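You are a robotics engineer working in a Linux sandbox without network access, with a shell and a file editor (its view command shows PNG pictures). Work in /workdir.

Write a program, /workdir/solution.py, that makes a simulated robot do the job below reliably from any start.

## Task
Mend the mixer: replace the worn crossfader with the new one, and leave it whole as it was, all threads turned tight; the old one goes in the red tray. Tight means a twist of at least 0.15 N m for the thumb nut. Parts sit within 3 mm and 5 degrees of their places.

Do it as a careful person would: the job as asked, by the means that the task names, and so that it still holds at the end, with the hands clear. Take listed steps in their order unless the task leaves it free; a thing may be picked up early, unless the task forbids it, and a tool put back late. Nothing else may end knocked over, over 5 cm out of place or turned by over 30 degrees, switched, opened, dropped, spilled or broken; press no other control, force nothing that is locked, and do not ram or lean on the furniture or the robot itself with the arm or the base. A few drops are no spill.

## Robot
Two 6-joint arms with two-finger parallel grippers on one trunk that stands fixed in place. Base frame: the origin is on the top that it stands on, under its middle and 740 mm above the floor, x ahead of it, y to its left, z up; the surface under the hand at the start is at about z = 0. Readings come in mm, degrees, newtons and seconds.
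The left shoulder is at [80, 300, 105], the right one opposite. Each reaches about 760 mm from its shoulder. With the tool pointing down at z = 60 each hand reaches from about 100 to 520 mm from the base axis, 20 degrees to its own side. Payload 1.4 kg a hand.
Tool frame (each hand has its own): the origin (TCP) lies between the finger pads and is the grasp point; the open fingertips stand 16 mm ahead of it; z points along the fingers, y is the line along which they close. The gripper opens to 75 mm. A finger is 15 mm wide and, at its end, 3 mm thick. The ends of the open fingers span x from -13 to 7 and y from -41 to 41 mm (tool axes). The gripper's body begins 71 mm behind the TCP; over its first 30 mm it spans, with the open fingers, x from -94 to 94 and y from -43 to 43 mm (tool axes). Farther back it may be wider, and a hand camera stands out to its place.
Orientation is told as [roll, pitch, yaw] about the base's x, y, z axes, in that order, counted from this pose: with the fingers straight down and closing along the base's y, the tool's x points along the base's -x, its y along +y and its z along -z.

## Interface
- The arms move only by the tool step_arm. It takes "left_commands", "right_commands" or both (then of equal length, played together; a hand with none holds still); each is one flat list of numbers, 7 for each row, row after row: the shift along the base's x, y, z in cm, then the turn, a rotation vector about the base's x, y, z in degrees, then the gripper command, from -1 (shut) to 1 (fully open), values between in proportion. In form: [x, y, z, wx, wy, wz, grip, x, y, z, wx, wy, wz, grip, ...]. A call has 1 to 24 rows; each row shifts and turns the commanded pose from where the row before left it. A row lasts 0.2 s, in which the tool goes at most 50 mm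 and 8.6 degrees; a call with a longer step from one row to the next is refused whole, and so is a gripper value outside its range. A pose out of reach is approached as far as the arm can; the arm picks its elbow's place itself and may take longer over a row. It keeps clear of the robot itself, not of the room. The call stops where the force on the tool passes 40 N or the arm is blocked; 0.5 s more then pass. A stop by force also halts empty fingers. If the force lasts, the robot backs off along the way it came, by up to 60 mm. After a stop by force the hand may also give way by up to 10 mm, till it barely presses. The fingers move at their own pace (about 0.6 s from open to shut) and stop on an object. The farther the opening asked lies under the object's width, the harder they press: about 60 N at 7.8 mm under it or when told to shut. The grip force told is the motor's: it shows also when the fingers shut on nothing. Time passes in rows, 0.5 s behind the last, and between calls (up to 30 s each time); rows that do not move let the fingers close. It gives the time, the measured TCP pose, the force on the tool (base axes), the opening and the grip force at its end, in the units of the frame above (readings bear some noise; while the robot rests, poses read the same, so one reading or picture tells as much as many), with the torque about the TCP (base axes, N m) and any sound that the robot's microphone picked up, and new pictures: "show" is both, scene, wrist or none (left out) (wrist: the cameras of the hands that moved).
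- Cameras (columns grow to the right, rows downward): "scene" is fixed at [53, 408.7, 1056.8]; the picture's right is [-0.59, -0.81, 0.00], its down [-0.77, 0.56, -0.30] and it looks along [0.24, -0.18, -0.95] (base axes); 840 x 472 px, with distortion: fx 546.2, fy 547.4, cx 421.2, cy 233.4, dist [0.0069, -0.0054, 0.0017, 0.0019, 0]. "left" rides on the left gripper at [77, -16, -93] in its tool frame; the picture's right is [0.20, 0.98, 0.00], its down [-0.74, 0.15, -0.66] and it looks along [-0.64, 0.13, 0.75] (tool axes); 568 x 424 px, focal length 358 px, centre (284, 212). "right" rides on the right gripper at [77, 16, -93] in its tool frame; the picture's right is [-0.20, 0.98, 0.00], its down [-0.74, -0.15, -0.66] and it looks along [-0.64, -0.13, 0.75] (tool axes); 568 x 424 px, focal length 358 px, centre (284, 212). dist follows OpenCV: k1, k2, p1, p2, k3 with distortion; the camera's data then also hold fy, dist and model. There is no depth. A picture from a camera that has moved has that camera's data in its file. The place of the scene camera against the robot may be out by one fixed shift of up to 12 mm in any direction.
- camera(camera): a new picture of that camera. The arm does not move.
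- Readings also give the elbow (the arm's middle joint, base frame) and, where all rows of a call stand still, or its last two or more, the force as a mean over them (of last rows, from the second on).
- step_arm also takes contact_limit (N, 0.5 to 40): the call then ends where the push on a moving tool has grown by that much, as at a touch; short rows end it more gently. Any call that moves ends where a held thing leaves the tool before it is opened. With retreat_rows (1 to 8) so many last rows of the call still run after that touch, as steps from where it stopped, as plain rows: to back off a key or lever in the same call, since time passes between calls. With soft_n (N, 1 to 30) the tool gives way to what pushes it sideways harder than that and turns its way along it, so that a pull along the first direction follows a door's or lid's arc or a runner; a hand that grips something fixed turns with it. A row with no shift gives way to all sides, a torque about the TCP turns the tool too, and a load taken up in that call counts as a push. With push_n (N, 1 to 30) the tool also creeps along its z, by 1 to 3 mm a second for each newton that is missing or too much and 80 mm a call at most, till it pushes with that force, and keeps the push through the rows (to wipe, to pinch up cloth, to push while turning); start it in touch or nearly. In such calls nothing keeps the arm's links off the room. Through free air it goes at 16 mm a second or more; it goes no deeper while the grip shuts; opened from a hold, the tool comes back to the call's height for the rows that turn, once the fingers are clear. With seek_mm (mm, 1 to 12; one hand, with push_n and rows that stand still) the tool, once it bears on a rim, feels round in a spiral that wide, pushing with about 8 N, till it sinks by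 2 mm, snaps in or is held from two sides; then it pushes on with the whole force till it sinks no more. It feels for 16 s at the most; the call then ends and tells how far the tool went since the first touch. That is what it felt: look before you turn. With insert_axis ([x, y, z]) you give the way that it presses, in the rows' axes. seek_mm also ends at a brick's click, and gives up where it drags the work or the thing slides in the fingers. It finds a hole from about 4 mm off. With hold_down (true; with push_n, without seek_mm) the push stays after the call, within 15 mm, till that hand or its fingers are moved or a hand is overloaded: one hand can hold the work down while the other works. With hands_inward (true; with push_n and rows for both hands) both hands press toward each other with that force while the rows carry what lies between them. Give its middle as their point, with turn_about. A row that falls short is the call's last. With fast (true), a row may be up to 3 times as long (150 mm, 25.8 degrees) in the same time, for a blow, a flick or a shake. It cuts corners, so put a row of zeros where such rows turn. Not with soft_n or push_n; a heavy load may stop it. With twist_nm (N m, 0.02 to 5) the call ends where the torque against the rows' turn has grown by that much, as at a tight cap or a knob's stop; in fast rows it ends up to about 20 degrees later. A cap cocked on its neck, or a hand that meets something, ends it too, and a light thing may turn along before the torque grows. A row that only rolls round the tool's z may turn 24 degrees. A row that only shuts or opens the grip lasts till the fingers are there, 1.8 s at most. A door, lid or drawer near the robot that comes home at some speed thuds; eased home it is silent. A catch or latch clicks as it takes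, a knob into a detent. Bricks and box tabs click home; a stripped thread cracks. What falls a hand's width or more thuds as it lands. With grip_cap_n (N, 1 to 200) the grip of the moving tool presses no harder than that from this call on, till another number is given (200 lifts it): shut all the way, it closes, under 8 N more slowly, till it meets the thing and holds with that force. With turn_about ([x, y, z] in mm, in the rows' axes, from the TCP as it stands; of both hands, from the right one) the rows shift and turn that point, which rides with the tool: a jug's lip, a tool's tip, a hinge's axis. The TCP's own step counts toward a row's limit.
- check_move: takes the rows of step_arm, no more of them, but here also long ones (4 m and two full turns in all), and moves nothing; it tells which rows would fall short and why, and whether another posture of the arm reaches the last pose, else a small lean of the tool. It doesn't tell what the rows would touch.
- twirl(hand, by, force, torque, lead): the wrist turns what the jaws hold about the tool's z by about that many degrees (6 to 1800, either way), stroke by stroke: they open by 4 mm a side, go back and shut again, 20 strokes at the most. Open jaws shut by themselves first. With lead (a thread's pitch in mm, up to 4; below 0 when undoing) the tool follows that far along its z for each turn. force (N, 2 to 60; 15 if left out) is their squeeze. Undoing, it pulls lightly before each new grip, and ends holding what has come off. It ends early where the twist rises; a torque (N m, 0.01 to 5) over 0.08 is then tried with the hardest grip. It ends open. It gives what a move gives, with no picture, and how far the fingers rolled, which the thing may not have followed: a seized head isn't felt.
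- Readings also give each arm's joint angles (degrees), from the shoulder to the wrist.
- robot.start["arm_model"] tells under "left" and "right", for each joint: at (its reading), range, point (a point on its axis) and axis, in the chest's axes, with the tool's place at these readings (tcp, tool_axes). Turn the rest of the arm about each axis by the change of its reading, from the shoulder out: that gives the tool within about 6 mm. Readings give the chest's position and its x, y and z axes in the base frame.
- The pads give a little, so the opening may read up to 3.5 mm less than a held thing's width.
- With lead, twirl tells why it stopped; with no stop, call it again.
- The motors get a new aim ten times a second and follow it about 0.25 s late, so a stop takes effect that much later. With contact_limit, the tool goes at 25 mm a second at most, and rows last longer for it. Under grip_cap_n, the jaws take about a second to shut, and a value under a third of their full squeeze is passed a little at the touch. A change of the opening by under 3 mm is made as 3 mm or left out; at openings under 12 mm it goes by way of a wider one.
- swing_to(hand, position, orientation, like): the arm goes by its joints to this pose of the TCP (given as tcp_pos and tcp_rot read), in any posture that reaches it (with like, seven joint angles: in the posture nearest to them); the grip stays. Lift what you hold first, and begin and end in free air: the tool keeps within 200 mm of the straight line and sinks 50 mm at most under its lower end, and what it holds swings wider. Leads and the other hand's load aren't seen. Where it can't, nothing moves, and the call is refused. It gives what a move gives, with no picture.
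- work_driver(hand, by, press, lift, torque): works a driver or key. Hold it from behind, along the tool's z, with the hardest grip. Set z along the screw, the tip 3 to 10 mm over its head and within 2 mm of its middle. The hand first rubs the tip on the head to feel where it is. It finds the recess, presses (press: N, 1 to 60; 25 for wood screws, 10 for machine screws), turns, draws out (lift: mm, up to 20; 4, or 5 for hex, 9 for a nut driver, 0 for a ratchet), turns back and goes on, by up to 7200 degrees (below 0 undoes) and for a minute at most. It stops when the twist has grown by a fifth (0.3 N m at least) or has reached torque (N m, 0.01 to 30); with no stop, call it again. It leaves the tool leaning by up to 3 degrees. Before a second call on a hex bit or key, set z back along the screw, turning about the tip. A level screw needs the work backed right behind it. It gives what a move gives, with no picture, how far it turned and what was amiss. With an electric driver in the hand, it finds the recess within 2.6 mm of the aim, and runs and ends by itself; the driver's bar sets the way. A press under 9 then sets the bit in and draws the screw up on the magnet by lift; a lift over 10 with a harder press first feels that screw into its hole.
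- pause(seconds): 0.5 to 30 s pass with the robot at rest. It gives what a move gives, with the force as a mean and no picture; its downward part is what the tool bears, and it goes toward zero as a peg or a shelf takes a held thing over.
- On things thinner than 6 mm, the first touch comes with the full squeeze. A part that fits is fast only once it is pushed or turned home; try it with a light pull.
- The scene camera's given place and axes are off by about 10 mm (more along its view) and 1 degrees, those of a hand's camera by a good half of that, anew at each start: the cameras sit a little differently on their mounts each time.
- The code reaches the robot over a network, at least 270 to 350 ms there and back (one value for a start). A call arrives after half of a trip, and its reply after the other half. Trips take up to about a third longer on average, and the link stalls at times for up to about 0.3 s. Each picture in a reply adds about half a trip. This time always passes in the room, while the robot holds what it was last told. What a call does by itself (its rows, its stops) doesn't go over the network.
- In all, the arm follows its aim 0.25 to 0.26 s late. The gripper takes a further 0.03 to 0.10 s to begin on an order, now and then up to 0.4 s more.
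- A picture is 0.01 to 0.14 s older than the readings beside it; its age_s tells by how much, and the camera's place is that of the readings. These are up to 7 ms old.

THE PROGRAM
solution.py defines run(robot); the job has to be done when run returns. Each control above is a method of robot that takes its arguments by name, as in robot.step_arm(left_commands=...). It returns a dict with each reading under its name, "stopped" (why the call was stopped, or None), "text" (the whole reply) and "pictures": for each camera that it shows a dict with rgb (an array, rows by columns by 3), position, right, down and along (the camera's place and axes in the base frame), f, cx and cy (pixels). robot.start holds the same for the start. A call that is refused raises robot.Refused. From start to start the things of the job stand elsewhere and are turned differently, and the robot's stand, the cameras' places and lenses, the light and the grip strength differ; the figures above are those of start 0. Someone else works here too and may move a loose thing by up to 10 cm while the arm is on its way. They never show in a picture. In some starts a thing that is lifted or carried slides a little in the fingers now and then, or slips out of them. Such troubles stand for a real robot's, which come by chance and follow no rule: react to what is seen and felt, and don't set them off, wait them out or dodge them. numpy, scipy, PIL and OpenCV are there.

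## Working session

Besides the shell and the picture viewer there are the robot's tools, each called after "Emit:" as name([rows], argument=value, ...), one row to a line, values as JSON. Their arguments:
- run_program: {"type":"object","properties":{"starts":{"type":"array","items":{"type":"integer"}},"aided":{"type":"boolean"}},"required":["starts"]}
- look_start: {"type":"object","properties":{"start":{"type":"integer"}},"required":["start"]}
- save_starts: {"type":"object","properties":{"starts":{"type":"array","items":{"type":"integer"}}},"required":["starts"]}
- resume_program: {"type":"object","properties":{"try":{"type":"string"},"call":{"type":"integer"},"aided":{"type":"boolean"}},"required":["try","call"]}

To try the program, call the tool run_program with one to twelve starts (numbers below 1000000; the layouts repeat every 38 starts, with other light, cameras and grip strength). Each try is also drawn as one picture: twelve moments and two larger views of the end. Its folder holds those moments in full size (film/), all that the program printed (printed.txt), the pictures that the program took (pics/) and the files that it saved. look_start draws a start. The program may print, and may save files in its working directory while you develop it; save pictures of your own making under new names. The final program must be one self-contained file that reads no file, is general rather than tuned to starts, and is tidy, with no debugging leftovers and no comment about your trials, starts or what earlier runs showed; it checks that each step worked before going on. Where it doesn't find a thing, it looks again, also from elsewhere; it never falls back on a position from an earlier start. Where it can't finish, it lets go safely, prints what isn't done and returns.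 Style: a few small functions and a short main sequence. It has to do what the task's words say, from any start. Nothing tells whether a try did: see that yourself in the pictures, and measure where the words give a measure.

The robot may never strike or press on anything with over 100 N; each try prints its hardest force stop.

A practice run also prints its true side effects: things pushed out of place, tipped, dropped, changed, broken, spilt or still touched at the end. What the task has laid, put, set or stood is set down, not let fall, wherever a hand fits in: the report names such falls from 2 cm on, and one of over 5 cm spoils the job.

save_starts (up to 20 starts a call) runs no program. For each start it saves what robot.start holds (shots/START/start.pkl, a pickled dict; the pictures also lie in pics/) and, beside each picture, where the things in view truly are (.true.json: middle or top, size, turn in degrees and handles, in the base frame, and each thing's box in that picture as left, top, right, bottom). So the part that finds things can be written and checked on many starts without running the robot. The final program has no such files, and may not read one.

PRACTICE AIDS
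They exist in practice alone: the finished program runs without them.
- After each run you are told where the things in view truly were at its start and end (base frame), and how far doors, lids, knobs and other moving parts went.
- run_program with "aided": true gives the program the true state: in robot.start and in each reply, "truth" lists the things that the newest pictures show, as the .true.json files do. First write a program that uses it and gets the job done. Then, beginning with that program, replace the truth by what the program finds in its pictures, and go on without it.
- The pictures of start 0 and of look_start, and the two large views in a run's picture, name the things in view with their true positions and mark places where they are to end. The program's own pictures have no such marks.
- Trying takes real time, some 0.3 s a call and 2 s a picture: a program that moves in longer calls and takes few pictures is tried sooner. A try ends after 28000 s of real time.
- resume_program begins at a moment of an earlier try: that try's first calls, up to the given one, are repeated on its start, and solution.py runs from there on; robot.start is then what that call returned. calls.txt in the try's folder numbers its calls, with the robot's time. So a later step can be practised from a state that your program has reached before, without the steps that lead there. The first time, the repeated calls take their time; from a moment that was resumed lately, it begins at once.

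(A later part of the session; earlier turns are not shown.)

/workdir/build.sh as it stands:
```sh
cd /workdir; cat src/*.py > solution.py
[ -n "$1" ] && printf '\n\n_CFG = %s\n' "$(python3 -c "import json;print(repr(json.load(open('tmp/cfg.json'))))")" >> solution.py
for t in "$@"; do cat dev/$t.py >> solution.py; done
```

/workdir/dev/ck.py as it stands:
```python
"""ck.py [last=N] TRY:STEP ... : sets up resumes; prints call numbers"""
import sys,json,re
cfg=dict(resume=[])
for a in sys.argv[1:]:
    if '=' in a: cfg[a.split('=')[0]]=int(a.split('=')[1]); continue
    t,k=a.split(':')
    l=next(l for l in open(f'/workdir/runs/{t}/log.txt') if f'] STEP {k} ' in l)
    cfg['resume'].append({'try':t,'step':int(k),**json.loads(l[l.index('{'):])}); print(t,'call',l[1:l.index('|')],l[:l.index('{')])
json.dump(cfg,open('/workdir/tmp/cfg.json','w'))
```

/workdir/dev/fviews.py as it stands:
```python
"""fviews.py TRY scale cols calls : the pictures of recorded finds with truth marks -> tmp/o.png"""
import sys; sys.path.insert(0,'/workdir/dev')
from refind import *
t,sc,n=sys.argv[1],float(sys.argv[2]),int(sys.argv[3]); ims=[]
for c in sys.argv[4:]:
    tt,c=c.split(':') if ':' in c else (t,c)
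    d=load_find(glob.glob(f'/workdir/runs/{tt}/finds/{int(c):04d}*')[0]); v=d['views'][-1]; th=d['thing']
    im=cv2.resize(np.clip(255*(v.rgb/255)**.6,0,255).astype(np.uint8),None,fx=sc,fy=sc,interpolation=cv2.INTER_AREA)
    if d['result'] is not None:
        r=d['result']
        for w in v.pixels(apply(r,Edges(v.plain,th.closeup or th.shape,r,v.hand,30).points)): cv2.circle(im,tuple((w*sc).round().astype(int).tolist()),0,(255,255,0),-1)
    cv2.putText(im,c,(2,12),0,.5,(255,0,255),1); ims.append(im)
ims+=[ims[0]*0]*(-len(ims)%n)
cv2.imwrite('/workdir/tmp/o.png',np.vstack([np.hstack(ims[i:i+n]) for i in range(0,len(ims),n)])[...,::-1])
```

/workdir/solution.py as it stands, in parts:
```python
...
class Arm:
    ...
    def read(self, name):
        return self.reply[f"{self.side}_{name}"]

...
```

```bash
cd /workdir && for s in 61 64 32 8 37 67 10; do echo "== $s"; grep -E "find|PRINT|locate" runs/040_start$s/log.txt | awk -F'[][|]' '{print}' | grep -A14 -m1 "DROP.*\(cap\|nut\)" | cut -c1-130; done
```

```text
== 61
[108|293] PRINT Trouble: DROP left cap 0.55.
[113|303] find left cap LOST 1 (array([548.2, 168.6,   7.5]), 115, np.float64(1.0))
[113|303] locate left cap at [548.2 168.6   7.5] up [ 0. -0.  1.] hd -65 truth []
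[113|303] PRINT Trouble: there is no way to move the left cap.
[117|327] find left cap LOST 1 (array([357.6,  37.3,   5.8]), 127, np.float64(1.0))
[117|327] locate left cap at [357.6  37.3   5.8] up [-0. -0.  1.] hd -53 truth []
[117|327] PRINT Trouble: there is no way to move the left cap.
[121|353] find left cap LOST 1 (array([532.2, 241.3,   7.2]), 132, np.float64(1.0))
[121|353] locate left cap at [532.2 241.3   7.2] up [-0.  0.  1.] hd -48 truth []
[121|353] PRINT Trouble: there is no way to move the left cap.
[125|380] find left cap LOST 1 (array([435. , 232.6,  74.1]), -179, np.float64(-0.0))
[125|380] locate left cap at [435.  232.6  74.1] up [ 0. -1. -0.] hd -179 truth [([462.0, 225.0, 69.0], -143.0)]
[132|405] find left cap LOST 1 (array([285.7,  56.6,  12.6]), 62, np.float64(-1.0))
[132|405] locate left cap at [285.7  56.6  12.6] up [-0.  0. -1.] hd -118 truth []
[132|405] PRINT Trouble: there is no way to move the left cap.
== 64
[127|326] PRINT Trouble: DROP right cap 0.22.
[132|335] find right cap LOST 1 None
[134|349] find right cap LOST 1 None
[137|364] find right cap LOST 1 (array([462. , 138. ,  23.8]), 116, np.float64(-1.0))
[137|364] locate right cap at [462.  138.   23.8] up [ 0.  0. -1.] hd -64 truth []
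[144|393] find right cap LOST 1 None
[146|405] find right cap LOST 1 (array([432.4, 150.6,  25.5]), 118, np.float64(-1.0))
[146|405] locate right cap at [432.4 150.6  25.5] up [ 0.  0. -1.] hd -62 truth []
[150|420] find right cap LOST 1 (array([365.6, 290.3,  -3.5]), 119, np.float64(-1.0))
[150|420] locate right cap at [365.6 290.3  -3.5] up [ 0. -0. -1.] hd -61 truth []
[154|433] find right cap LOST 1 None
[156|446] find right cap LOST 1 (array([301.1, 267.5,  78.9]), 27, np.float64(-1.0))
[156|446] locate right cap at [301.1 267.5  78.9] up [-0. -0. -1.] hd 27 truth [([335.0, 249.0, 69.0], -150.0)]
[161|465] find right cap LOST 1 (array([177.9,  70.8,  20.6]), 118, np.float64(-1.0))
[161|465] locate right cap at [177.9  70.8  20.6] up [ 0. -0. -1.] hd -62 truth []
== 32
[92|273] PRINT Trouble: DROP left cap 0.03.
[97|284] find left cap LOST 1 None
[99|296] find left cap LOST 1 None
[101|308] find left cap LOST 1 None
[103|321] find left cap LOST 1 (array([373.3, 221.8,  36.4]), 83, np.float64(1.0))
[103|321] locate left cap at [373.3 221.8  36.4] up [0. 0. 1.] hd -97 truth []
[110|367] find left cap LOST 1 None
[113|378] find left cap LOST 1 (array([379.3, 222.1,  52. ]), -95, np.float64(-1.0))
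[113|378] locate left cap at [379.3 222.1  52. ] up [ 0.  0. -1.] hd -95 truth []
[113|378] PRINT Trouble: there is no way to move the left cap.
[117|386] find left cap LOST 1 (array([378.3, 222.4,  52. ]), -95, np.float64(-1.0))
[117|386] locate left cap at [378.3 222.4  52. ] up [ 0.  0. -1.] hd -95 truth []
[117|386] PRINT Trouble: there is no way to move the left cap.
[121|405] find left cap LOST 1 (array([378.8, 222.5,  51.5]), -95, np.float64(-1.0))
[121|405] locate left cap at [378.8 222.5  51.5] up [ 0.  0. -1.] hd -95 truth []
== 8
[172|508] PRINT Trouble: DROP right cap 0.83.
[178|524] find right cap LOST 1 None
[180|536] find right cap LOST 1 (array([ 485.8, -377.1,   30.4]), 44, np.float64(-1.0))
[180|536] locate right cap at [ 485.8 -377.1   30.4] up [-0.  0. -1.] hd 44 truth []
[186|566] find right cap LOST 1 (array([ 566.4, -373. ,    9.3]), -123, np.float64(-0.0))
[186|566] locate right cap at [ 566.4 -373.     9.3] up [-0. -1. -0.] hd -123 truth []
[186|566] PRINT Trouble: there is no way to move the right cap.
[190|583] find right cap LOST 1 (array([ 377.1, -362.2,   75.5]), 141, np.float64(-1.0))
[190|583] locate right cap at [ 377.1 -362.2   75.5] up [ 0. -0. -1.] hd -39 truth []
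[197|608] find right cap LOST 1 (array([ 377.7, -335.4,   69.3]), 143, np.float64(-0.0))
[197|608] locate right cap at [ 377.7 -335.4   69.3] up [ 0. -1. -0.] hd 143 truth []
[202|632] find right cap LOST 1 (array([ 498.6, -421.6,    2.8]), 108, np.float64(1.0))
[202|632] locate right cap at [ 498.6 -421.6    2.8] up [-0.  0.  1.] hd 108 truth [([480.0, -417.0, 9.0], 102.0)]
[202|632] PRINT Trouble: there is no way to move the right cap.
[207|650] find right cap LOST 1 (array([ 489.5, -427. ,   -0.5]), 110, np.float64(1.0))
== 37
[95|265] PRINT Trouble: DROP right cap 0.43.
[101|278] find right cap LOST 1 (array([ 482.3, -108.9,   84.2]), 130, np.float64(-1.0))
[101|278] locate right cap at [ 482.3 -108.9   84.2] up [-0.  0. -1.] hd -50 truth []
[107|310] find right cap LOST 1 (array([428.1,  32.4,  26.9]), 134, np.float64(1.0))
[107|310] locate right cap at [428.1  32.4  26.9] up [-0. -0.  1.] hd -46 truth []
[107|310] PRINT Trouble: there is no way to move the right cap.
[112|332] find right cap LOST 1 (array([442.4,  24.3,  33.7]), 136, np.float64(-0.0))
[112|332] locate right cap at [442.4  24.3  33.7] up [-0. -1. -0.] hd 136 truth []
[123|372] find right cap LOST 1 (array([518.2, -60.5,  11.7]), -44, np.float64(0.0))
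[123|372] locate right cap at [518.2 -60.5  11.7] up [ 0. -1.  0.] hd -44 truth []
[123|372] PRINT Trouble: there is no way to move the right cap.
[128|395] find right cap LOST 1 None
[131|411] find right cap LOST 1 (array([274.8, 174. ,  17.9]), 135, np.float64(-1.0))
[131|411] locate right cap at [274.8 174.   17.9] up [ 0. -0. -1.] hd -45 truth []
[152|462] find right cap LOST 1 (array([340.4, 123. ,   7.9]), -44, np.float64(0.0))
== 67
[90|254] PRINT Trouble: DROP left cap 0.66.
[96|266] find left cap LOST 1 (array([184.1,  47.1,  -3.4]), 150, np.float64(-1.0))
[96|266] locate left cap at [184.1  47.1  -3.4] up [ 0.  0. -1.] hd -30 truth [([173.0, 26.0, 19.0], 14.0), ([181.0, 79.0, 7.0], 1
[104|292] find left cap LOST 1 (array([227.3,  61.7,  67.6]), -140, np.float64(0.0))
[104|292] locate left cap at [227.3  61.7  67.6] up [-0. -1.  0.] hd -140 truth []
[109|310] find left cap LOST 1 (array([ 531.4, -152.8,   -2.9]), 36, np.float64(-1.0))
[109|310] locate left cap at [ 531.4 -152.8   -2.9] up [-0.  0. -1.] hd -144 truth []
[109|310] PRINT Trouble: there is no way to move the left cap.
[113|323] find left cap LOST 1 (array([ 512.2, -165.8,   -6.5]), -143, np.float64(-1.0))
[113|323] locate left cap at [ 512.2 -165.8   -6.5] up [-0.  0. -1.] hd -143 truth []
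[122|356] find left cap LOST 1 (array([470.3, -79.4,  27.4]), 25, np.float64(-1.0))
[122|356] locate left cap at [470.3 -79.4  27.4] up [ 0.  0. -1.] hd -155 truth []
[128|379] find left cap LOST 1 None
[131|391] find left cap LOST 1 None
[133|402] find left cap LOST 1 (array([814.9,  55.7,  22.2]), 156, np.float64(0.0))
== 10
[140|321] PRINT Trouble: DROP right cap 0.83.
[146|333] find right cap LOST 1 None
[148|344] find right cap LOST 1 (array([370.4, 242.8,   7.2]), 66, np.float64(1.0))
[148|344] locate right cap at [370.4 242.8   7.2] up [-0. -0.  1.] hd -114 truth []
[174|399] find red cap  1 (array([99.1, 83.1,  1.8]), -61, np.float64(1.0))
[174|399] locate red cap at [99.1 83.1  1.8] up [-0. -0.  1.] hd -61 truth [([92.0, 71.0, 9.0], -149.0)]
[237|637] find left nut  1 (array([238.3, -78.5,   0.6]), 60, np.float64(1.0))
[237|637] locate left nut at [238.3 -78.5   0.6] up [0. 0. 1.] hd 60 truth [([233.0, -89.0, 8.0], 170.0)]
[299|888] find right nut  1 (array([ 178.9, -118.9,   -0.3]), 45, np.float64(1.0))
[299|888] locate right nut at [ 178.9 -118.9   -0.3] up [0. 0. 1.] hd 45 truth [([172.0, -129.0, 8.0], 149.0)]
[316|927] PRINT Trouble: DROP face plate 0.73.
[322|939] find face plate LOST 1 (array([305.5, 360.4,  -5.8]), -147, np.float64(1.0))
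[322|939] locate face plate at [305.5 360.4  -5.8] up [ 0.1 -0.   1. ] hd -147 truth [([312.0, 373.0, 11.0], -146.0)]
[343|988] PRINT Trouble: DROP worn crossfader 0.73.
[349|1001] find worn crossfader LOST 1 None
```

```bash
cd /workdir && python3 dev/fviews.py 040_start61 0.85 3 113 117 125 040_start64:132 040_start64:137 040_start32:97 040_start8:178 040_start37:101 040_start67:96
```

```text
(no output)
```

View /workdir/tmp/o.png

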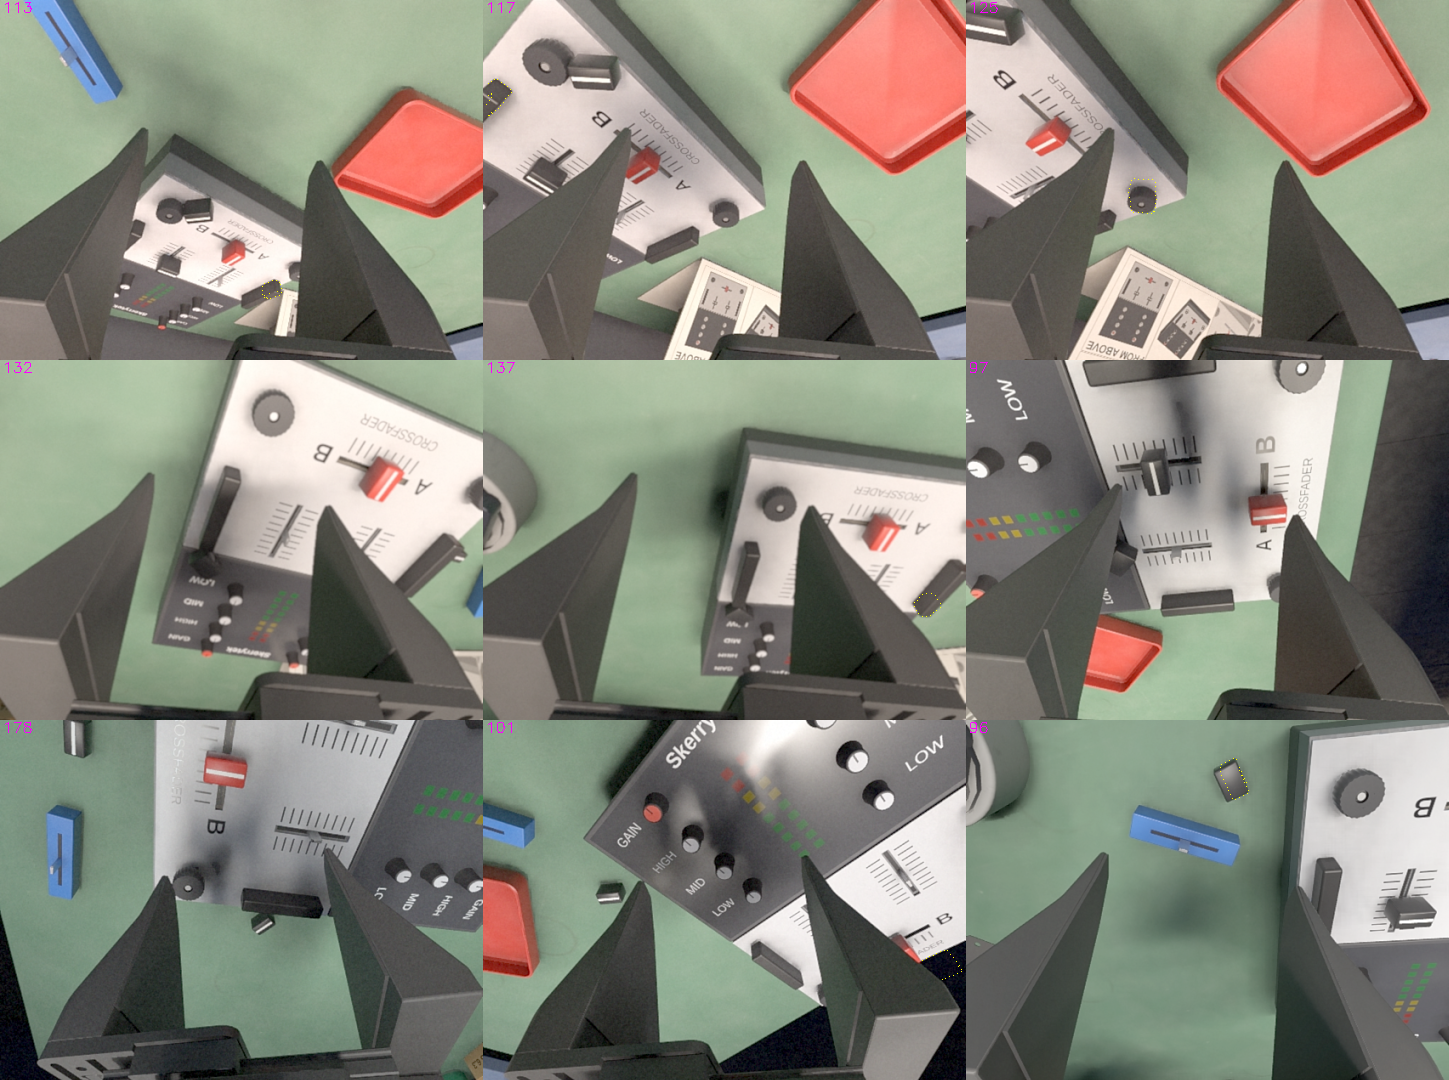

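```bash
cd /workdir && cp -r src tmp/src_ctx11 && python3 dev/ck.py cap=3400 && sh build.sh rec && python3 -c "import ast;ast.parse(open('solution.py').read())" && cat tmp/cfg.json
```

```text
{"resume": [], "cap": 3400}
```

Emit:
run_program(starts=[94,96,99,102,105,112,83,86,101,108,97,107])

```text
start 94: the program ran to its end; ended at 2084 s after 732 calls; force stops 1, the hardest at 40 N; side effects: none; picture: runs/041_start94/film.png
truly, at the start (base frame, mm): scratch mixer middle [375.0, 155.0, 38.0], turned -132.0 degrees; face plate middle [319.0, 205.0, 69.0], turned -132.0 degrees; new crossfader middle [257.0, -6.0, 10.0], turned -52.0 degrees; thumb nut middle [341.0, 300.0, 69.0], turned -132.0 degrees; black fader cap middle [371.0, 207.0, 72.0], turned -132.0 degrees; thumb nut middle [227.0, 173.0, 69.0], turned -132.0 degrees; black fader cap middle [323.0, 154.0, 72.0], turned -132.0 degrees; red fader cap middle [295.0, 227.0, 72.0], turned -132.0 degrees; scrap tray top [408.0, 439.0, 4.0], turned -137.0 degrees; cable tie tub middle [460.0, -346.0, 56.0], turned -135.0 degrees; jack packet middle [368.0, -424.0, 20.0], turned -128.0 degrees; red tray middle [408.0, 439.0, 13.0], turned -137.0 degrees; contact cleaner tin middle [283.0, -509.0, 70.0], turned -135.0 degrees; leaflet middle [784.0, 261.0, 133.0], turned -130.0 degrees
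truly, at the end (base frame, mm): scratch mixer middle [375.0, 155.0, 38.0], turned -132.0 degrees; face plate middle [320.0, 205.0, 69.0], turned -132.0 degrees; new crossfader middle [295.0, 227.0, 54.0], turned -132.0 degrees; thumb nut middle [341.0, 300.0, 69.0], turned -27.0 degrees; black fader cap middle [371.0, 207.0, 72.0], turned -132.0 degrees; thumb nut middle [227.0, 173.0, 69.0], turned -42.0 degrees; black fader cap middle [323.0, 154.0, 72.0], turned -131.0 degrees; red fader cap middle [295.0, 227.0, 72.0], turned -131.0 degrees; worn crossfader middle [411.0, 439.0, 23.0], turned -137.0 degrees; scrap tray top [408.0, 439.0, 4.0], turned -137.0 degrees; contact cleaner tin middle [283.0, -509.0, 70.0], turned -135.0 degrees; jack packet middle [368.0, -424.0, 20.0], turned -128.0 degrees; cable tie tub middle [460.0, -346.0, 56.0], turned -135.0 degrees; red tray middle [408.0, 439.0, 13.0], turned -137.0 degrees
[732] The mixer is mended.

start 96: the program ran to its end; ended at 1971 s after 731 calls; force stops 0; side effects: none; picture: runs/041_start96/film.png
truly, at the start (base frame, mm): scratch mixer middle [402.0, 48.0, 38.0], turned -129.0 degrees; face plate middle [344.0, 96.0, 69.0], turned -129.0 degrees; new crossfader middle [290.0, 352.0, 10.0], turned -164.0 degrees; thumb nut middle [361.0, 191.0, 69.0], turned -129.0 degrees; black fader cap middle [395.0, 100.0, 72.0], turned -129.0 degrees; thumb nut middle [254.0, 59.0, 69.0], turned -129.0 degrees; black fader cap middle [350.0, 44.0, 72.0], turned -129.0 degrees; red fader cap middle [319.0, 116.0, 72.0], turned -129.0 degrees; worn crossfader middle [319.0, 116.0, 54.0], turned -129.0 degrees; scrap tray top [445.0, 418.0, 4.0], turned -134.0 degrees; cable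 tie tub middle [460.0, -346.0, 56.0], turned -135.0 degrees; jack packet middle [368.0, -424.0, 20.0], turned -128.0 degrees; red tray middle [445.0, 418.0, 13.0], turned -134.0 degrees; contact cleaner tin middle [283.0, -509.0, 70.0], turned -135.0 degrees; leaflet middle [760.0, 261.0, 133.0], turned -132.0 degrees
truly, at the end (base frame, mm): scratch mixer middle [402.0, 49.0, 38.0], turned -129.0 degrees; face plate middle [344.0, 96.0, 69.0], turned -129.0 degrees; new crossfader middle [319.0, 116.0, 54.0], turned -129.0 degrees; thumb nut middle [361.0, 192.0, 69.0], turned 74.0 degrees; black fader cap middle [396.0, 101.0, 72.0], turned -129.0 degrees; thumb nut middle [254.0, 60.0, 69.0], turned -36.0 degrees; black fader cap middle [350.0, 45.0, 72.0], turned -129.0 degrees; red fader cap middle [319.0, 116.0, 72.0], turned -129.0 degrees; worn crossfader middle [444.0, 417.0, 23.0], turned 46.0 degrees; scrap tray top [445.0, 418.0, 4.0], turned -134.0 degrees; contact cleaner tin middle [283.0, -509.0, 70.0], turned -135.0 degrees; jack packet middle [368.0, -424.0, 20.0], turned -128.0 degrees; cable tie tub middle [460.0, -346.0, 56.0], turned -135.0 degrees; red tray middle [445.0, 418.0, 13.0], turned -134.0 degrees
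[731] The mixer is mended.

start 99: the program ran to its end; ended at 1623 s after 564 calls; force stops 0; side effects: none; picture: runs/041_start99/film.png
truly, at the start (base frame, mm): scratch mixer middle [468.0, 77.0, 38.0], turned -143.0 degrees; face plate middle [423.0, 137.0, 69.0], turned -143.0 degrees; new crossfader middle [262.0, -43.0, 10.0], turned 103.0 degrees; thumb nut middle [463.0, 225.0, 69.0], turned -143.0 degrees; black fader cap middle [474.0, 129.0, 72.0], turned -143.0 degrees; thumb nut middle [327.0, 123.0, 69.0], turned -143.0 degrees; black fader cap middle [417.0, 85.0, 72.0], turned -143.0 degrees; red fader cap middle [404.0, 162.0, 72.0], turned -143.0 degrees; worn crossfader middle [404.0, 162.0, 54.0], turned -143.0 degrees; scrap tray top [371.0, 362.0, 4.0], turned -126.0 degrees; cable tie tub middle [460.0, -346.0, 56.0], turned -135.0 degrees; red tray middle [371.0, 362.0, 13.0], turned -126.0 degrees; jack packet middle [368.0, -424.0, 20.0], turned -128.0 degrees; contact cleaner tin middle [283.0, -509.0, 70.0], turned -135.0 degrees
truly, at the end (base frame, mm): scratch mixer middle [468.0, 77.0, 38.0], turned -143.0 degrees; face plate middle [424.0, 136.0, 69.0], turned -143.0 degrees; new crossfader middle [404.0, 162.0, 54.0], turned -143.0 degrees; black fader cap middle [240.0, 193.0, 9.0], turned -42.0 degrees; thumb nut middle [361.0, 531.0, 8.0], turned -37.0 degrees; black fader cap middle [477.0, 324.0, 9.0], turned -176.0 degrees; red fader cap middle [157.0, 149.0, 9.0], turned -57.0 degrees; worn crossfader middle [368.0, 359.0, 23.0], turned -126.0 degrees; scrap tray top [371.0, 362.0, 4.0], turned -126.0 degrees; red tray middle [371.0, 362.0, 13.0], turned -126.0 degrees; contact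 cleaner tin middle [283.0, -509.0, 70.0], turned -135.0 degrees; jack packet middle [368.0, -424.0, 20.0], turned -128.0 degrees; cable tie tub middle [460.0, -346.0, 56.0], turned -135.0 degrees
[528] Trouble: the left nut is not on its stud.
[536] Trouble: there is no way to move the left nut.
[564] Not done: screw on the left nut, screw on the right nut, press on the left cap, press on the right cap, press

start 102: the program ran to its end; ended at 2315 s after 895 calls; force stops 0; side effects: none; picture: runs/041_start102/film.png
truly, at the start (base frame, mm): scratch mixer middle [319.0, 99.0, 38.0], turned -149.0 degrees; face plate middle [280.0, 163.0, 69.0], turned -149.0 degrees; new crossfader middle [79.0, -78.0, 10.0], turned -152.0 degrees; thumb nut middle [328.0, 247.0, 69.0], turned -149.0 degrees; black fader cap middle [330.0, 150.0, 72.0], turned -149.0 degrees; thumb nut middle [183.0, 158.0, 69.0], turned -149.0 degrees; black fader cap middle [268.0, 112.0, 72.0], turned -149.0 degrees; red fader cap middle [263.0, 190.0, 72.0], turned -149.0 degrees; worn crossfader middle [263.0, 190.0, 54.0], turned -149.0 degrees; scrap tray top [461.0, 357.0, 4.0], turned -152.0 degrees; cable tie tub middle [389.0, -417.0, 56.0], turned -135.0 degrees; red tray middle [461.0, 357.0, 13.0], turned -152.0 degrees; jack packet middle [297.0, -495.0, 20.0], turned -128.0 degrees; contact cleaner tin middle [212.0, -580.0, 70.0], turned -135.0 degrees; leaflet middle [726.0, 46.0, 133.0], turned -136.0 degrees
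truly, at the end (base frame, mm): scratch mixer middle [319.0, 99.0, 38.0], turned -149.0 degrees; face plate middle [279.0, 163.0, 69.0], turned -149.0 degrees; new crossfader middle [263.0, 190.0, 54.0], turned -149.0 degrees; thumb nut middle [328.0, 247.0, 69.0], turned -39.0 degrees; black fader cap middle [330.0, 150.0, 72.0], turned -149.0 degrees; thumb nut middle [183.0, 158.0, 69.0], turned -63.0 degrees; black fader cap middle [268.0, 112.0, 72.0], turned -149.0 degrees; red fader cap middle [263.0, 190.0, 72.0], turned -149.0 degrees; worn crossfader middle [463.0, 354.0, 23.0], turned -152.0 degrees; scrap tray top [461.0, 357.0, 4.0], turned -152.0 degrees; cable tie tub middle [389.0, -417.0, 56.0], turned -135.0 degrees; jack packet middle [297.0, -495.0, 20.0], turned -128.0 degrees; contact cleaner tin middle [212.0, -580.0, 70.0], turned -135.0 degrees; red tray middle [461.0, 357.0, 13.0], turned -152.0 degrees
[265] Trouble: a pose is out of reach.
[895] The mixer is mended.

start 105: the program ran to its end; ended at 3083 s after 1130 calls; force stops 1, the hardest at 41 N; side effects: none; picture: runs/041_start105/film.png
truly, at the start (base frame, mm): scratch mixer middle [372.0, 72.0, 38.0], turned -144.0 degrees; face plate middle [328.0, 133.0, 69.0], turned -144.0 degrees; new crossfader middle [196.0, 222.0, 10.0], turned 58.0 degrees; thumb nut middle [369.0, 221.0, 69.0], turned -144.0 degrees; black fader cap middle [379.0, 124.0, 72.0], turned -144.0 degrees; thumb nut middle [232.0, 120.0, 69.0], turned -144.0 degrees; black fader cap middle [321.0, 81.0, 72.0], turned -144.0 degrees; red fader cap middle [309.0, 158.0, 72.0], turned -144.0 degrees; worn crossfader middle [309.0, 158.0, 54.0], turned -144.0 degrees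; scrap tray top [476.0, 364.0, 4.0], turned -65.0 degrees; cable tie tub middle [460.0, -346.0, 56.0], turned -135.0 degrees; red tray middle [476.0, 364.0, 13.0], turned -65.0 degrees; jack packet middle [368.0, -424.0, 20.0], turned -128.0 degrees; contact cleaner tin middle [283.0, -509.0, 70.0], turned -135.0 degrees; leaflet middle [851.0, 256.0, 133.0], turned -122.0 degrees
truly, at the end (base frame, mm): scratch mixer middle [373.0, 72.0, 38.0], turned -144.0 degrees; face plate middle [329.0, 132.0, 69.0], turned -144.0 degrees; new crossfader middle [310.0, 158.0, 54.0], turned 36.0 degrees; thumb nut middle [369.0, 221.0, 69.0], turned -43.0 degrees; black fader cap middle [379.0, 124.0, 72.0], turned -144.0 degrees; thumb nut middle [232.0, 120.0, 69.0], turned 122.0 degrees; black fader cap middle [321.0, 81.0, 72.0], turned -143.0 degrees; red fader cap middle [310.0, 158.0, 72.0], turned 37.0 degrees; worn crossfader middle [478.0, 369.0, 23.0], turned -65.0 degrees; contact cleaner tin middle [283.0, -509.0, 70.0], turned -135.0 degrees; jack packet middle [368.0, -424.0, 20.0], turned -128.0 degrees; cable tie tub middle [460.0, -346.0, 56.0], turned -135.0 degrees; red tray middle [476.0, 364.0, 13.0], turned -65.0 degrees
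[732] Trouble: the right cap does not go onto its seat.
[902] Trouble: stopped in row 1 (left hand): the force on the tool passed its limit at 41 N (the readings are from a
[1062] Trouble: the red cap does not go onto its seat.
[1130] The mixer is mended.

start 112: the program ran to its end; ended at 2030 s after 735 calls; force stops 0; side effects: none; picture: runs/041_start112/film.png
truly, at the start (base frame, mm): scratch mixer middle [428.0, 93.0, 38.0], turned -133.0 degrees; face plate middle [374.0, 144.0, 69.0], turned -133.0 degrees; new crossfader middle [259.0, -40.0, 10.0], turned 48.0 degrees; thumb nut middle [398.0, 239.0, 69.0], turned -133.0 degrees; black fader cap middle [425.0, 145.0, 72.0], turned -133.0 degrees; thumb nut middle [281.0, 115.0, 69.0], turned -133.0 degrees; black fader cap middle [376.0, 93.0, 72.0], turned -133.0 degrees; red fader cap middle [350.0, 166.0, 72.0], turned -133.0 degrees; worn crossfader middle [350.0, 166.0, 54.0], turned -133.0 degrees; cable tie tub middle [460.0, -346.0, 56.0], turned -135.0 degrees; jack packet middle [368.0, -424.0, 20.0], turned -128.0 degrees; red tray middle [500.0, 425.0, 13.0], turned -145.0 degrees; contact cleaner tin middle [283.0, -509.0, 70.0], turned -135.0 degrees; leaflet middle [769.0, 273.0, 133.0], turned -115.0 degrees
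truly, at the end (base frame, mm): scratch mixer middle [428.0, 93.0, 38.0], turned -133.0 degrees; face plate middle [373.0, 144.0, 69.0], turned -133.0 degrees; new crossfader middle [350.0, 166.0, 54.0], turned 47.0 degrees; thumb nut middle [398.0, 239.0, 69.0], turned 19.0 degrees; black fader cap middle [425.0, 145.0, 72.0], turned -133.0 degrees; thumb nut middle [281.0, 115.0, 69.0], turned -14.0 degrees; black fader cap middle [376.0, 93.0, 72.0], turned -133.0 degrees; red fader cap middle [350.0, 166.0, 72.0], turned -133.0 degrees; worn crossfader middle [501.0, 427.0, 23.0], turned -145.0 degrees; scrap tray top [500.0, 425.0, 4.0], turned -145.0 degrees; contact cleaner tin middle [283.0, -509.0, 70.0], turned -135.0 degrees; jack packet middle [368.0, -424.0, 20.0], turned -128.0 degrees; cable tie tub middle [460.0, -346.0, 56.0], turned -135.0 degrees; red tray middle [500.0, 425.0, 13.0], turned -145.0 degrees
[735] The mixer is mended.

start 83: the program ran to its end; ended at 1965 s after 685 calls; force stops 1, the hardest at 40 N; side effects: none; picture: runs/041_start83/film.png
truly, at the start (base frame, mm): scratch mixer middle [354.0, 209.0, 38.0], turned -128.0 degrees; face plate middle [294.0, 254.0, 69.0], turned -128.0 degrees; new crossfader middle [242.0, 72.0, 10.0], turned -63.0 degrees; thumb nut middle [309.0, 350.0, 69.0], turned -128.0 degrees; black fader cap middle [346.0, 260.0, 72.0], turned -128.0 degrees; thumb nut middle [205.0, 216.0, 69.0], turned -128.0 degrees; black fader cap middle [302.0, 203.0, 72.0], turned -128.0 degrees; red fader cap middle [269.0, 274.0, 72.0], turned -128.0 degrees; scrap tray top [505.0, 391.0, 4.0], turned -150.0 degrees; cable tie tub middle [460.0, -346.0, 56.0], turned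 -135.0 degrees; jack packet middle [368.0, -424.0, 20.0], turned -128.0 degrees; red tray middle [505.0, 391.0, 13.0], turned -150.0 degrees; contact cleaner tin middle [283.0, -509.0, 70.0], turned -135.0 degrees; leaflet middle [793.0, 199.0, 133.0], turned -147.0 degrees
truly, at the end (base frame, mm): scratch mixer middle [352.0, 211.0, 38.0], turned -128.0 degrees; face plate middle [293.0, 256.0, 69.0], turned -128.0 degrees; new crossfader middle [268.0, 277.0, 54.0], turned 52.0 degrees; thumb nut middle [308.0, 353.0, 69.0], turned -50.0 degrees; black fader cap middle [344.0, 263.0, 72.0], turned -128.0 degrees; thumb nut middle [204.0, 219.0, 69.0], turned -43.0 degrees; black fader cap middle [300.0, 206.0, 72.0], turned -128.0 degrees; red fader cap middle [268.0, 277.0, 72.0], turned -127.0 degrees; worn crossfader middle [503.0, 390.0, 23.0], turned -135.0 degrees; scrap tray top [505.0, 391.0, 4.0], turned -150.0 degrees; contact cleaner tin middle [283.0, -509.0, 70.0], turned -135.0 degrees; jack packet middle [368.0, -424.0, 20.0], turned -128.0 degrees; cable tie tub middle [460.0, -346.0, 56.0], turned -135.0 degrees; red tray middle [505.0, 391.0, 13.0], turned -150.0 degrees
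[685] The mixer is mended.

start 86: the program ran to its end; ended at 2563 s after 953 calls; force stops 0; side effects: none; picture: runs/041_start86/film.png
truly, at the start (base frame, mm): scratch mixer middle [326.0, 89.0, 38.0], turned -136.0 degrees; face plate middle [274.0, 143.0, 69.0], turned -136.0 degrees; new crossfader middle [149.0, 12.0, 10.0], turned 25.0 degrees; thumb nut middle [303.0, 236.0, 69.0], turned -136.0 degrees; black fader cap middle [326.0, 141.0, 72.0], turned -136.0 degrees; thumb nut middle [180.0, 119.0, 69.0], turned -136.0 degrees; black fader cap middle [273.0, 91.0, 72.0], turned -136.0 degrees; red fader cap middle [252.0, 166.0, 72.0], turned -136.0 degrees; worn crossfader middle [252.0, 166.0, 54.0], turned -136.0 degrees; scrap tray top [528.0, 327.0, 4.0], turned 153.0 degrees; cable tie tub middle [424.0, -382.0, 56.0], turned -135.0 degrees; red tray middle [528.0, 327.0, 13.0], turned 153.0 degrees; jack packet middle [332.0, -460.0, 20.0], turned -128.0 degrees; contact cleaner tin middle [247.0, -544.0, 70.0], turned -135.0 degrees; leaflet middle [793.0, 195.0, 133.0], turned -129.0 degrees
truly, at the end (base frame, mm): scratch mixer middle [325.0, 89.0, 38.0], turned -136.0 degrees; face plate middle [275.0, 143.0, 69.0], turned -136.0 degrees; new crossfader middle [252.0, 166.0, 54.0], turned 44.0 degrees; thumb nut middle [303.0, 236.0, 69.0], turned 136.0 degrees; black fader cap middle [325.0, 141.0, 72.0], turned -136.0 degrees; thumb nut middle [180.0, 118.0, 69.0], turned -8.0 degrees; black fader cap middle [273.0, 91.0, 72.0], turned -136.0 degrees; red fader cap middle [252.0, 166.0, 72.0], turned -136.0 degrees; worn crossfader middle [525.0, 328.0, 23.0], turned 153.0 degrees; scrap tray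 top [528.0, 327.0, 4.0], turned 153.0 degrees; jack packet middle [332.0, -460.0, 20.0], turned -128.0 degrees; contact cleaner tin middle [247.0, -544.0, 70.0], turned -135.0 degrees; cable tie tub middle [424.0, -382.0, 56.0], turned -135.0 degrees; red tray middle [528.0, 327.0, 13.0], turned 153.0 degrees
[271] Trouble: stopped in row 4 (left hand): the held thing left the tool; the commanded pose is now the measured on
[318] Trouble: the right nut is never where it was.
[953] The mixer is mended.

start 101: the program ran to its end; ended at 2047 s after 713 calls; force stops 0; side effects: none; picture: runs/041_start101/film.png
truly, at the start (base frame, mm): scratch mixer middle [328.0, -227.0, 38.0], turned 132.0 degrees; face plate middle [383.0, -177.0, 69.0], turned 132.0 degrees; new crossfader middle [147.0, -125.0, 10.0], turned 157.0 degrees; thumb nut middle [475.0, -208.0, 69.0], turned 132.0 degrees; black fader cap middle [380.0, -228.0, 72.0], turned 132.0 degrees; thumb nut middle [361.0, -82.0, 69.0], turned 132.0 degrees; black fader cap middle [332.0, -175.0, 72.0], turned 132.0 degrees; red fader cap middle [407.0, -155.0, 72.0], turned 132.0 degrees; worn crossfader middle [407.0, -155.0, 54.0], turned 132.0 degrees; scrap tray top [451.0, -519.0, 4.0], turned 118.0 degrees; red tray middle [451.0, -519.0, 13.0], turned 118.0 degrees; leaflet middle [269.0, -677.0, 133.0], turned 127.0 degrees
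truly, at the end (base frame, mm): scratch mixer middle [328.0, -227.0, 38.0], turned 132.0 degrees; face plate middle [382.0, -177.0, 69.0], turned 132.0 degrees; thumb nut middle [475.0, -208.0, 69.0], turned -127.0 degrees; black fader cap middle [380.0, -228.0, 72.0], turned 133.0 degrees; thumb nut middle [361.0, -82.0, 69.0], turned -79.0 degrees; black fader cap middle [331.0, -175.0, 72.0], turned 132.0 degrees; red fader cap middle [407.0, -155.0, 72.0], turned 132.0 degrees; worn crossfader middle [451.0, -520.0, 23.0], turned 73.0 degrees; scrap tray top [451.0, -519.0, 4.0], turned 118.0 degrees; red tray middle [451.0, -519.0, 13.0], turned 118.0 degrees; leaflet middle [269.0, -677.0, 133.0], turned 127.0 degrees
[713] The mixer is mended.

start 108: the program ran to its end; ended at 2333 s after 849 calls; force stops 2, the hardest at 49 N; side effects: none; picture: runs/041_start108/film.png
truly, at the start (base frame, mm): scratch mixer middle [253.0, 168.0, 38.0], turned 177.0 degrees; face plate middle [257.0, 242.0, 69.0], turned 177.0 degrees; new crossfader middle [122.0, -106.0, 10.0], turned -63.0 degrees; thumb nut middle [345.0, 285.0, 69.0], turned 177.0 degrees; black fader cap middle [291.0, 204.0, 72.0], turned 177.0 degrees; thumb nut middle [175.0, 294.0, 69.0], turned 177.0 degrees; black fader cap middle [219.0, 208.0, 72.0], turned 177.0 degrees; red fader cap middle [259.0, 274.0, 72.0], turned 177.0 degrees; scrap tray top [506.0, 53.0, 4.0], turned 141.0 degrees; leaflet middle [523.0, -323.0, 133.0], turned -178.0 degrees; red tray middle [506.0, 53.0, 13.0], turned 141.0 degrees
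truly, at the end (base frame, mm): scratch mixer middle [255.0, 168.0, 38.0], turned 176.0 degrees; face plate middle [260.0, 243.0, 69.0], turned 176.0 degrees; new crossfader middle [262.0, 275.0, 54.0], turned -4.0 degrees; thumb nut middle [348.0, 284.0, 69.0], turned -94.0 degrees; black fader cap middle [293.0, 204.0, 72.0], turned 176.0 degrees; thumb nut middle [178.0, 296.0, 69.0], turned -109.0 degrees; black fader cap middle [221.0, 209.0, 72.0], turned 176.0 degrees; red fader cap middle [262.0, 275.0, 72.0], turned 176.0 degrees; worn crossfader middle [507.0, 50.0, 23.0], turned 36.0 degrees; scrap tray top [506.0, 53.0, 4.0], turned 141.0 degrees; cable tie tub middle [-70.0, -420.0, 56.0], turned 180.0 degrees; leaflet middle [523.0, -323.0, 133.0], turned -178.0 degrees; red tray middle [506.0, 53.0, 13.0], turned 141.0 degrees
[385] Trouble: stopped in row 1 (left hand): the force on the tool passed its limit at 43 N (the readings are from a
[467] Trouble: stopped in row 21 (left hand): the force on the tool passed its limit at 49 N (the readings are from 
[849] The mixer is mended.

start 97: the program ran to its end; ended at 2042 s after 726 calls; force stops 0; side effects: none; picture: runs/041_start97/film.png
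truly, at the start (base frame, mm): scratch mixer middle [308.0, 234.0, 38.0], turned -128.0 degrees; face plate middle [249.0, 280.0, 69.0], turned -128.0 degrees; new crossfader middle [193.0, 21.0, 10.0], turned -165.0 degrees; thumb nut middle [264.0, 376.0, 69.0], turned -128.0 degrees; black fader cap middle [300.0, 286.0, 72.0], turned -128.0 degrees; thumb nut middle [160.0, 241.0, 69.0], turned -128.0 degrees; black fader cap middle [256.0, 229.0, 72.0], turned -128.0 degrees; red fader cap middle [224.0, 299.0, 72.0], turned -128.0 degrees; worn crossfader middle [224.0, 299.0, 54.0], turned -128.0 degrees; scrap tray top [617.0, 301.0, 4.0], turned -127.0 degrees; cable tie tub middle [460.0, -346.0, 56.0], turned -135.0 degrees; jack packet middle [368.0, -424.0, 20.0], turned -128.0 degrees; contact cleaner tin middle [283.0, -509.0, 70.0], turned -135.0 degrees; red tray middle [617.0, 301.0, 13.0], turned -127.0 degrees; leaflet middle [832.0, 236.0, 133.0], turned -140.0 degrees
truly, at the end (base frame, mm): scratch mixer middle [308.0, 234.0, 38.0], turned -128.0 degrees; face plate middle [248.0, 280.0, 69.0], turned -128.0 degrees; new crossfader middle [224.0, 300.0, 54.0], turned -128.0 degrees; thumb nut middle [264.0, 376.0, 69.0], turned -39.0 degrees; black fader cap middle [300.0, 286.0, 72.0], turned 53.0 degrees; thumb nut middle [160.0, 242.0, 69.0], turned -30.0 degrees; black fader cap middle [256.0, 229.0, 72.0], turned -128.0 degrees; red fader cap middle [224.0, 300.0, 72.0], turned -128.0 degrees; worn crossfader middle [591.0, 292.0, 23.0], turned 67.0 degrees; scrap tray top [618.0, 301.0, 4.0], turned -127.0 degrees; contact cleaner tin middle [283.0, -509.0, 70.0], turned -135.0 degrees; jack packet middle [368.0, -424.0, 20.0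], turned -128.0 degrees; cable tie tub middle [460.0, -346.0, 56.0], turned -135.0 degrees
[726] The mixer is mended.

start 107: the program ran to its end; ended at 190 s after 113 calls; force stops 0; side effects: scratch fader is still touched; picture: runs/041_start107/film.png
truly, at the start (base frame, mm): scratch mixer middle [240.0, 23.0, 38.0], turned 172.0 degrees; face plate middle [249.0, 97.0, 69.0], turned 172.0 degrees; new crossfader middle [25.0, -137.0, 10.0], turned 107.0 degrees; thumb nut middle [340.0, 133.0, 69.0], turned 172.0 degrees; black fader cap middle [280.0, 56.0, 72.0], turned 172.0 degrees; thumb nut middle [171.0, 155.0, 69.0], turned 172.0 degrees; black fader cap middle [209.0, 65.0, 72.0], turned 172.0 degrees; red fader cap middle [254.0, 129.0, 72.0], turned 172.0 degrees; scrap tray top [482.0, 111.0, 4.0], turned -162.0 degrees; red tray middle [482.0, 111.0, 13.0], turned -162.0 degrees; leaflet middle [611.0, -208.0, 133.0], turned 166.0 degrees
truly, at the end (base frame, mm): scratch mixer middle [240.0, 23.0, 38.0], turned 172.0 degrees; face plate middle [249.0, 97.0, 69.0], turned 172.0 degrees; new crossfader middle [23.0, -138.0, 20.0], turned 105.0 degrees; thumb nut middle [340.0, 133.0, 69.0], turned 172.0 degrees; black fader cap middle [280.0, 56.0, 72.0], turned 172.0 degrees; thumb nut middle [171.0, 155.0, 69.0], turned 172.0 degrees; black fader cap middle [209.0, 65.0, 72.0], turned 172.0 degrees; red fader cap middle [254.0, 129.0, 72.0], turned 172.0 degrees; worn crossfader middle [254.0, 129.0, 54.0], turned 172.0 degrees; scrap tray top [482.0, 111.0, 4.0], turned -162.0 degrees; cable tie tub middle [-70.0, -420.0, 56.0], turned 180.0 degrees; jack packet middle [-190.0, -410.0, 20.0], turned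 -173.0 degrees; red tray middle [482.0, 111.0, 13.0], turned -162.0 degrees; contact cleaner tin middle [-310.0, -410.0, 70.0], turned 180.0 degrees
[99] Trouble: a pose is out of reach.
[113] Trouble: the robot's body is in the way.
[113] Not done: stand up the new crossfader, pull off the left cap, pull off the right cap, pull off the red cap, un
```

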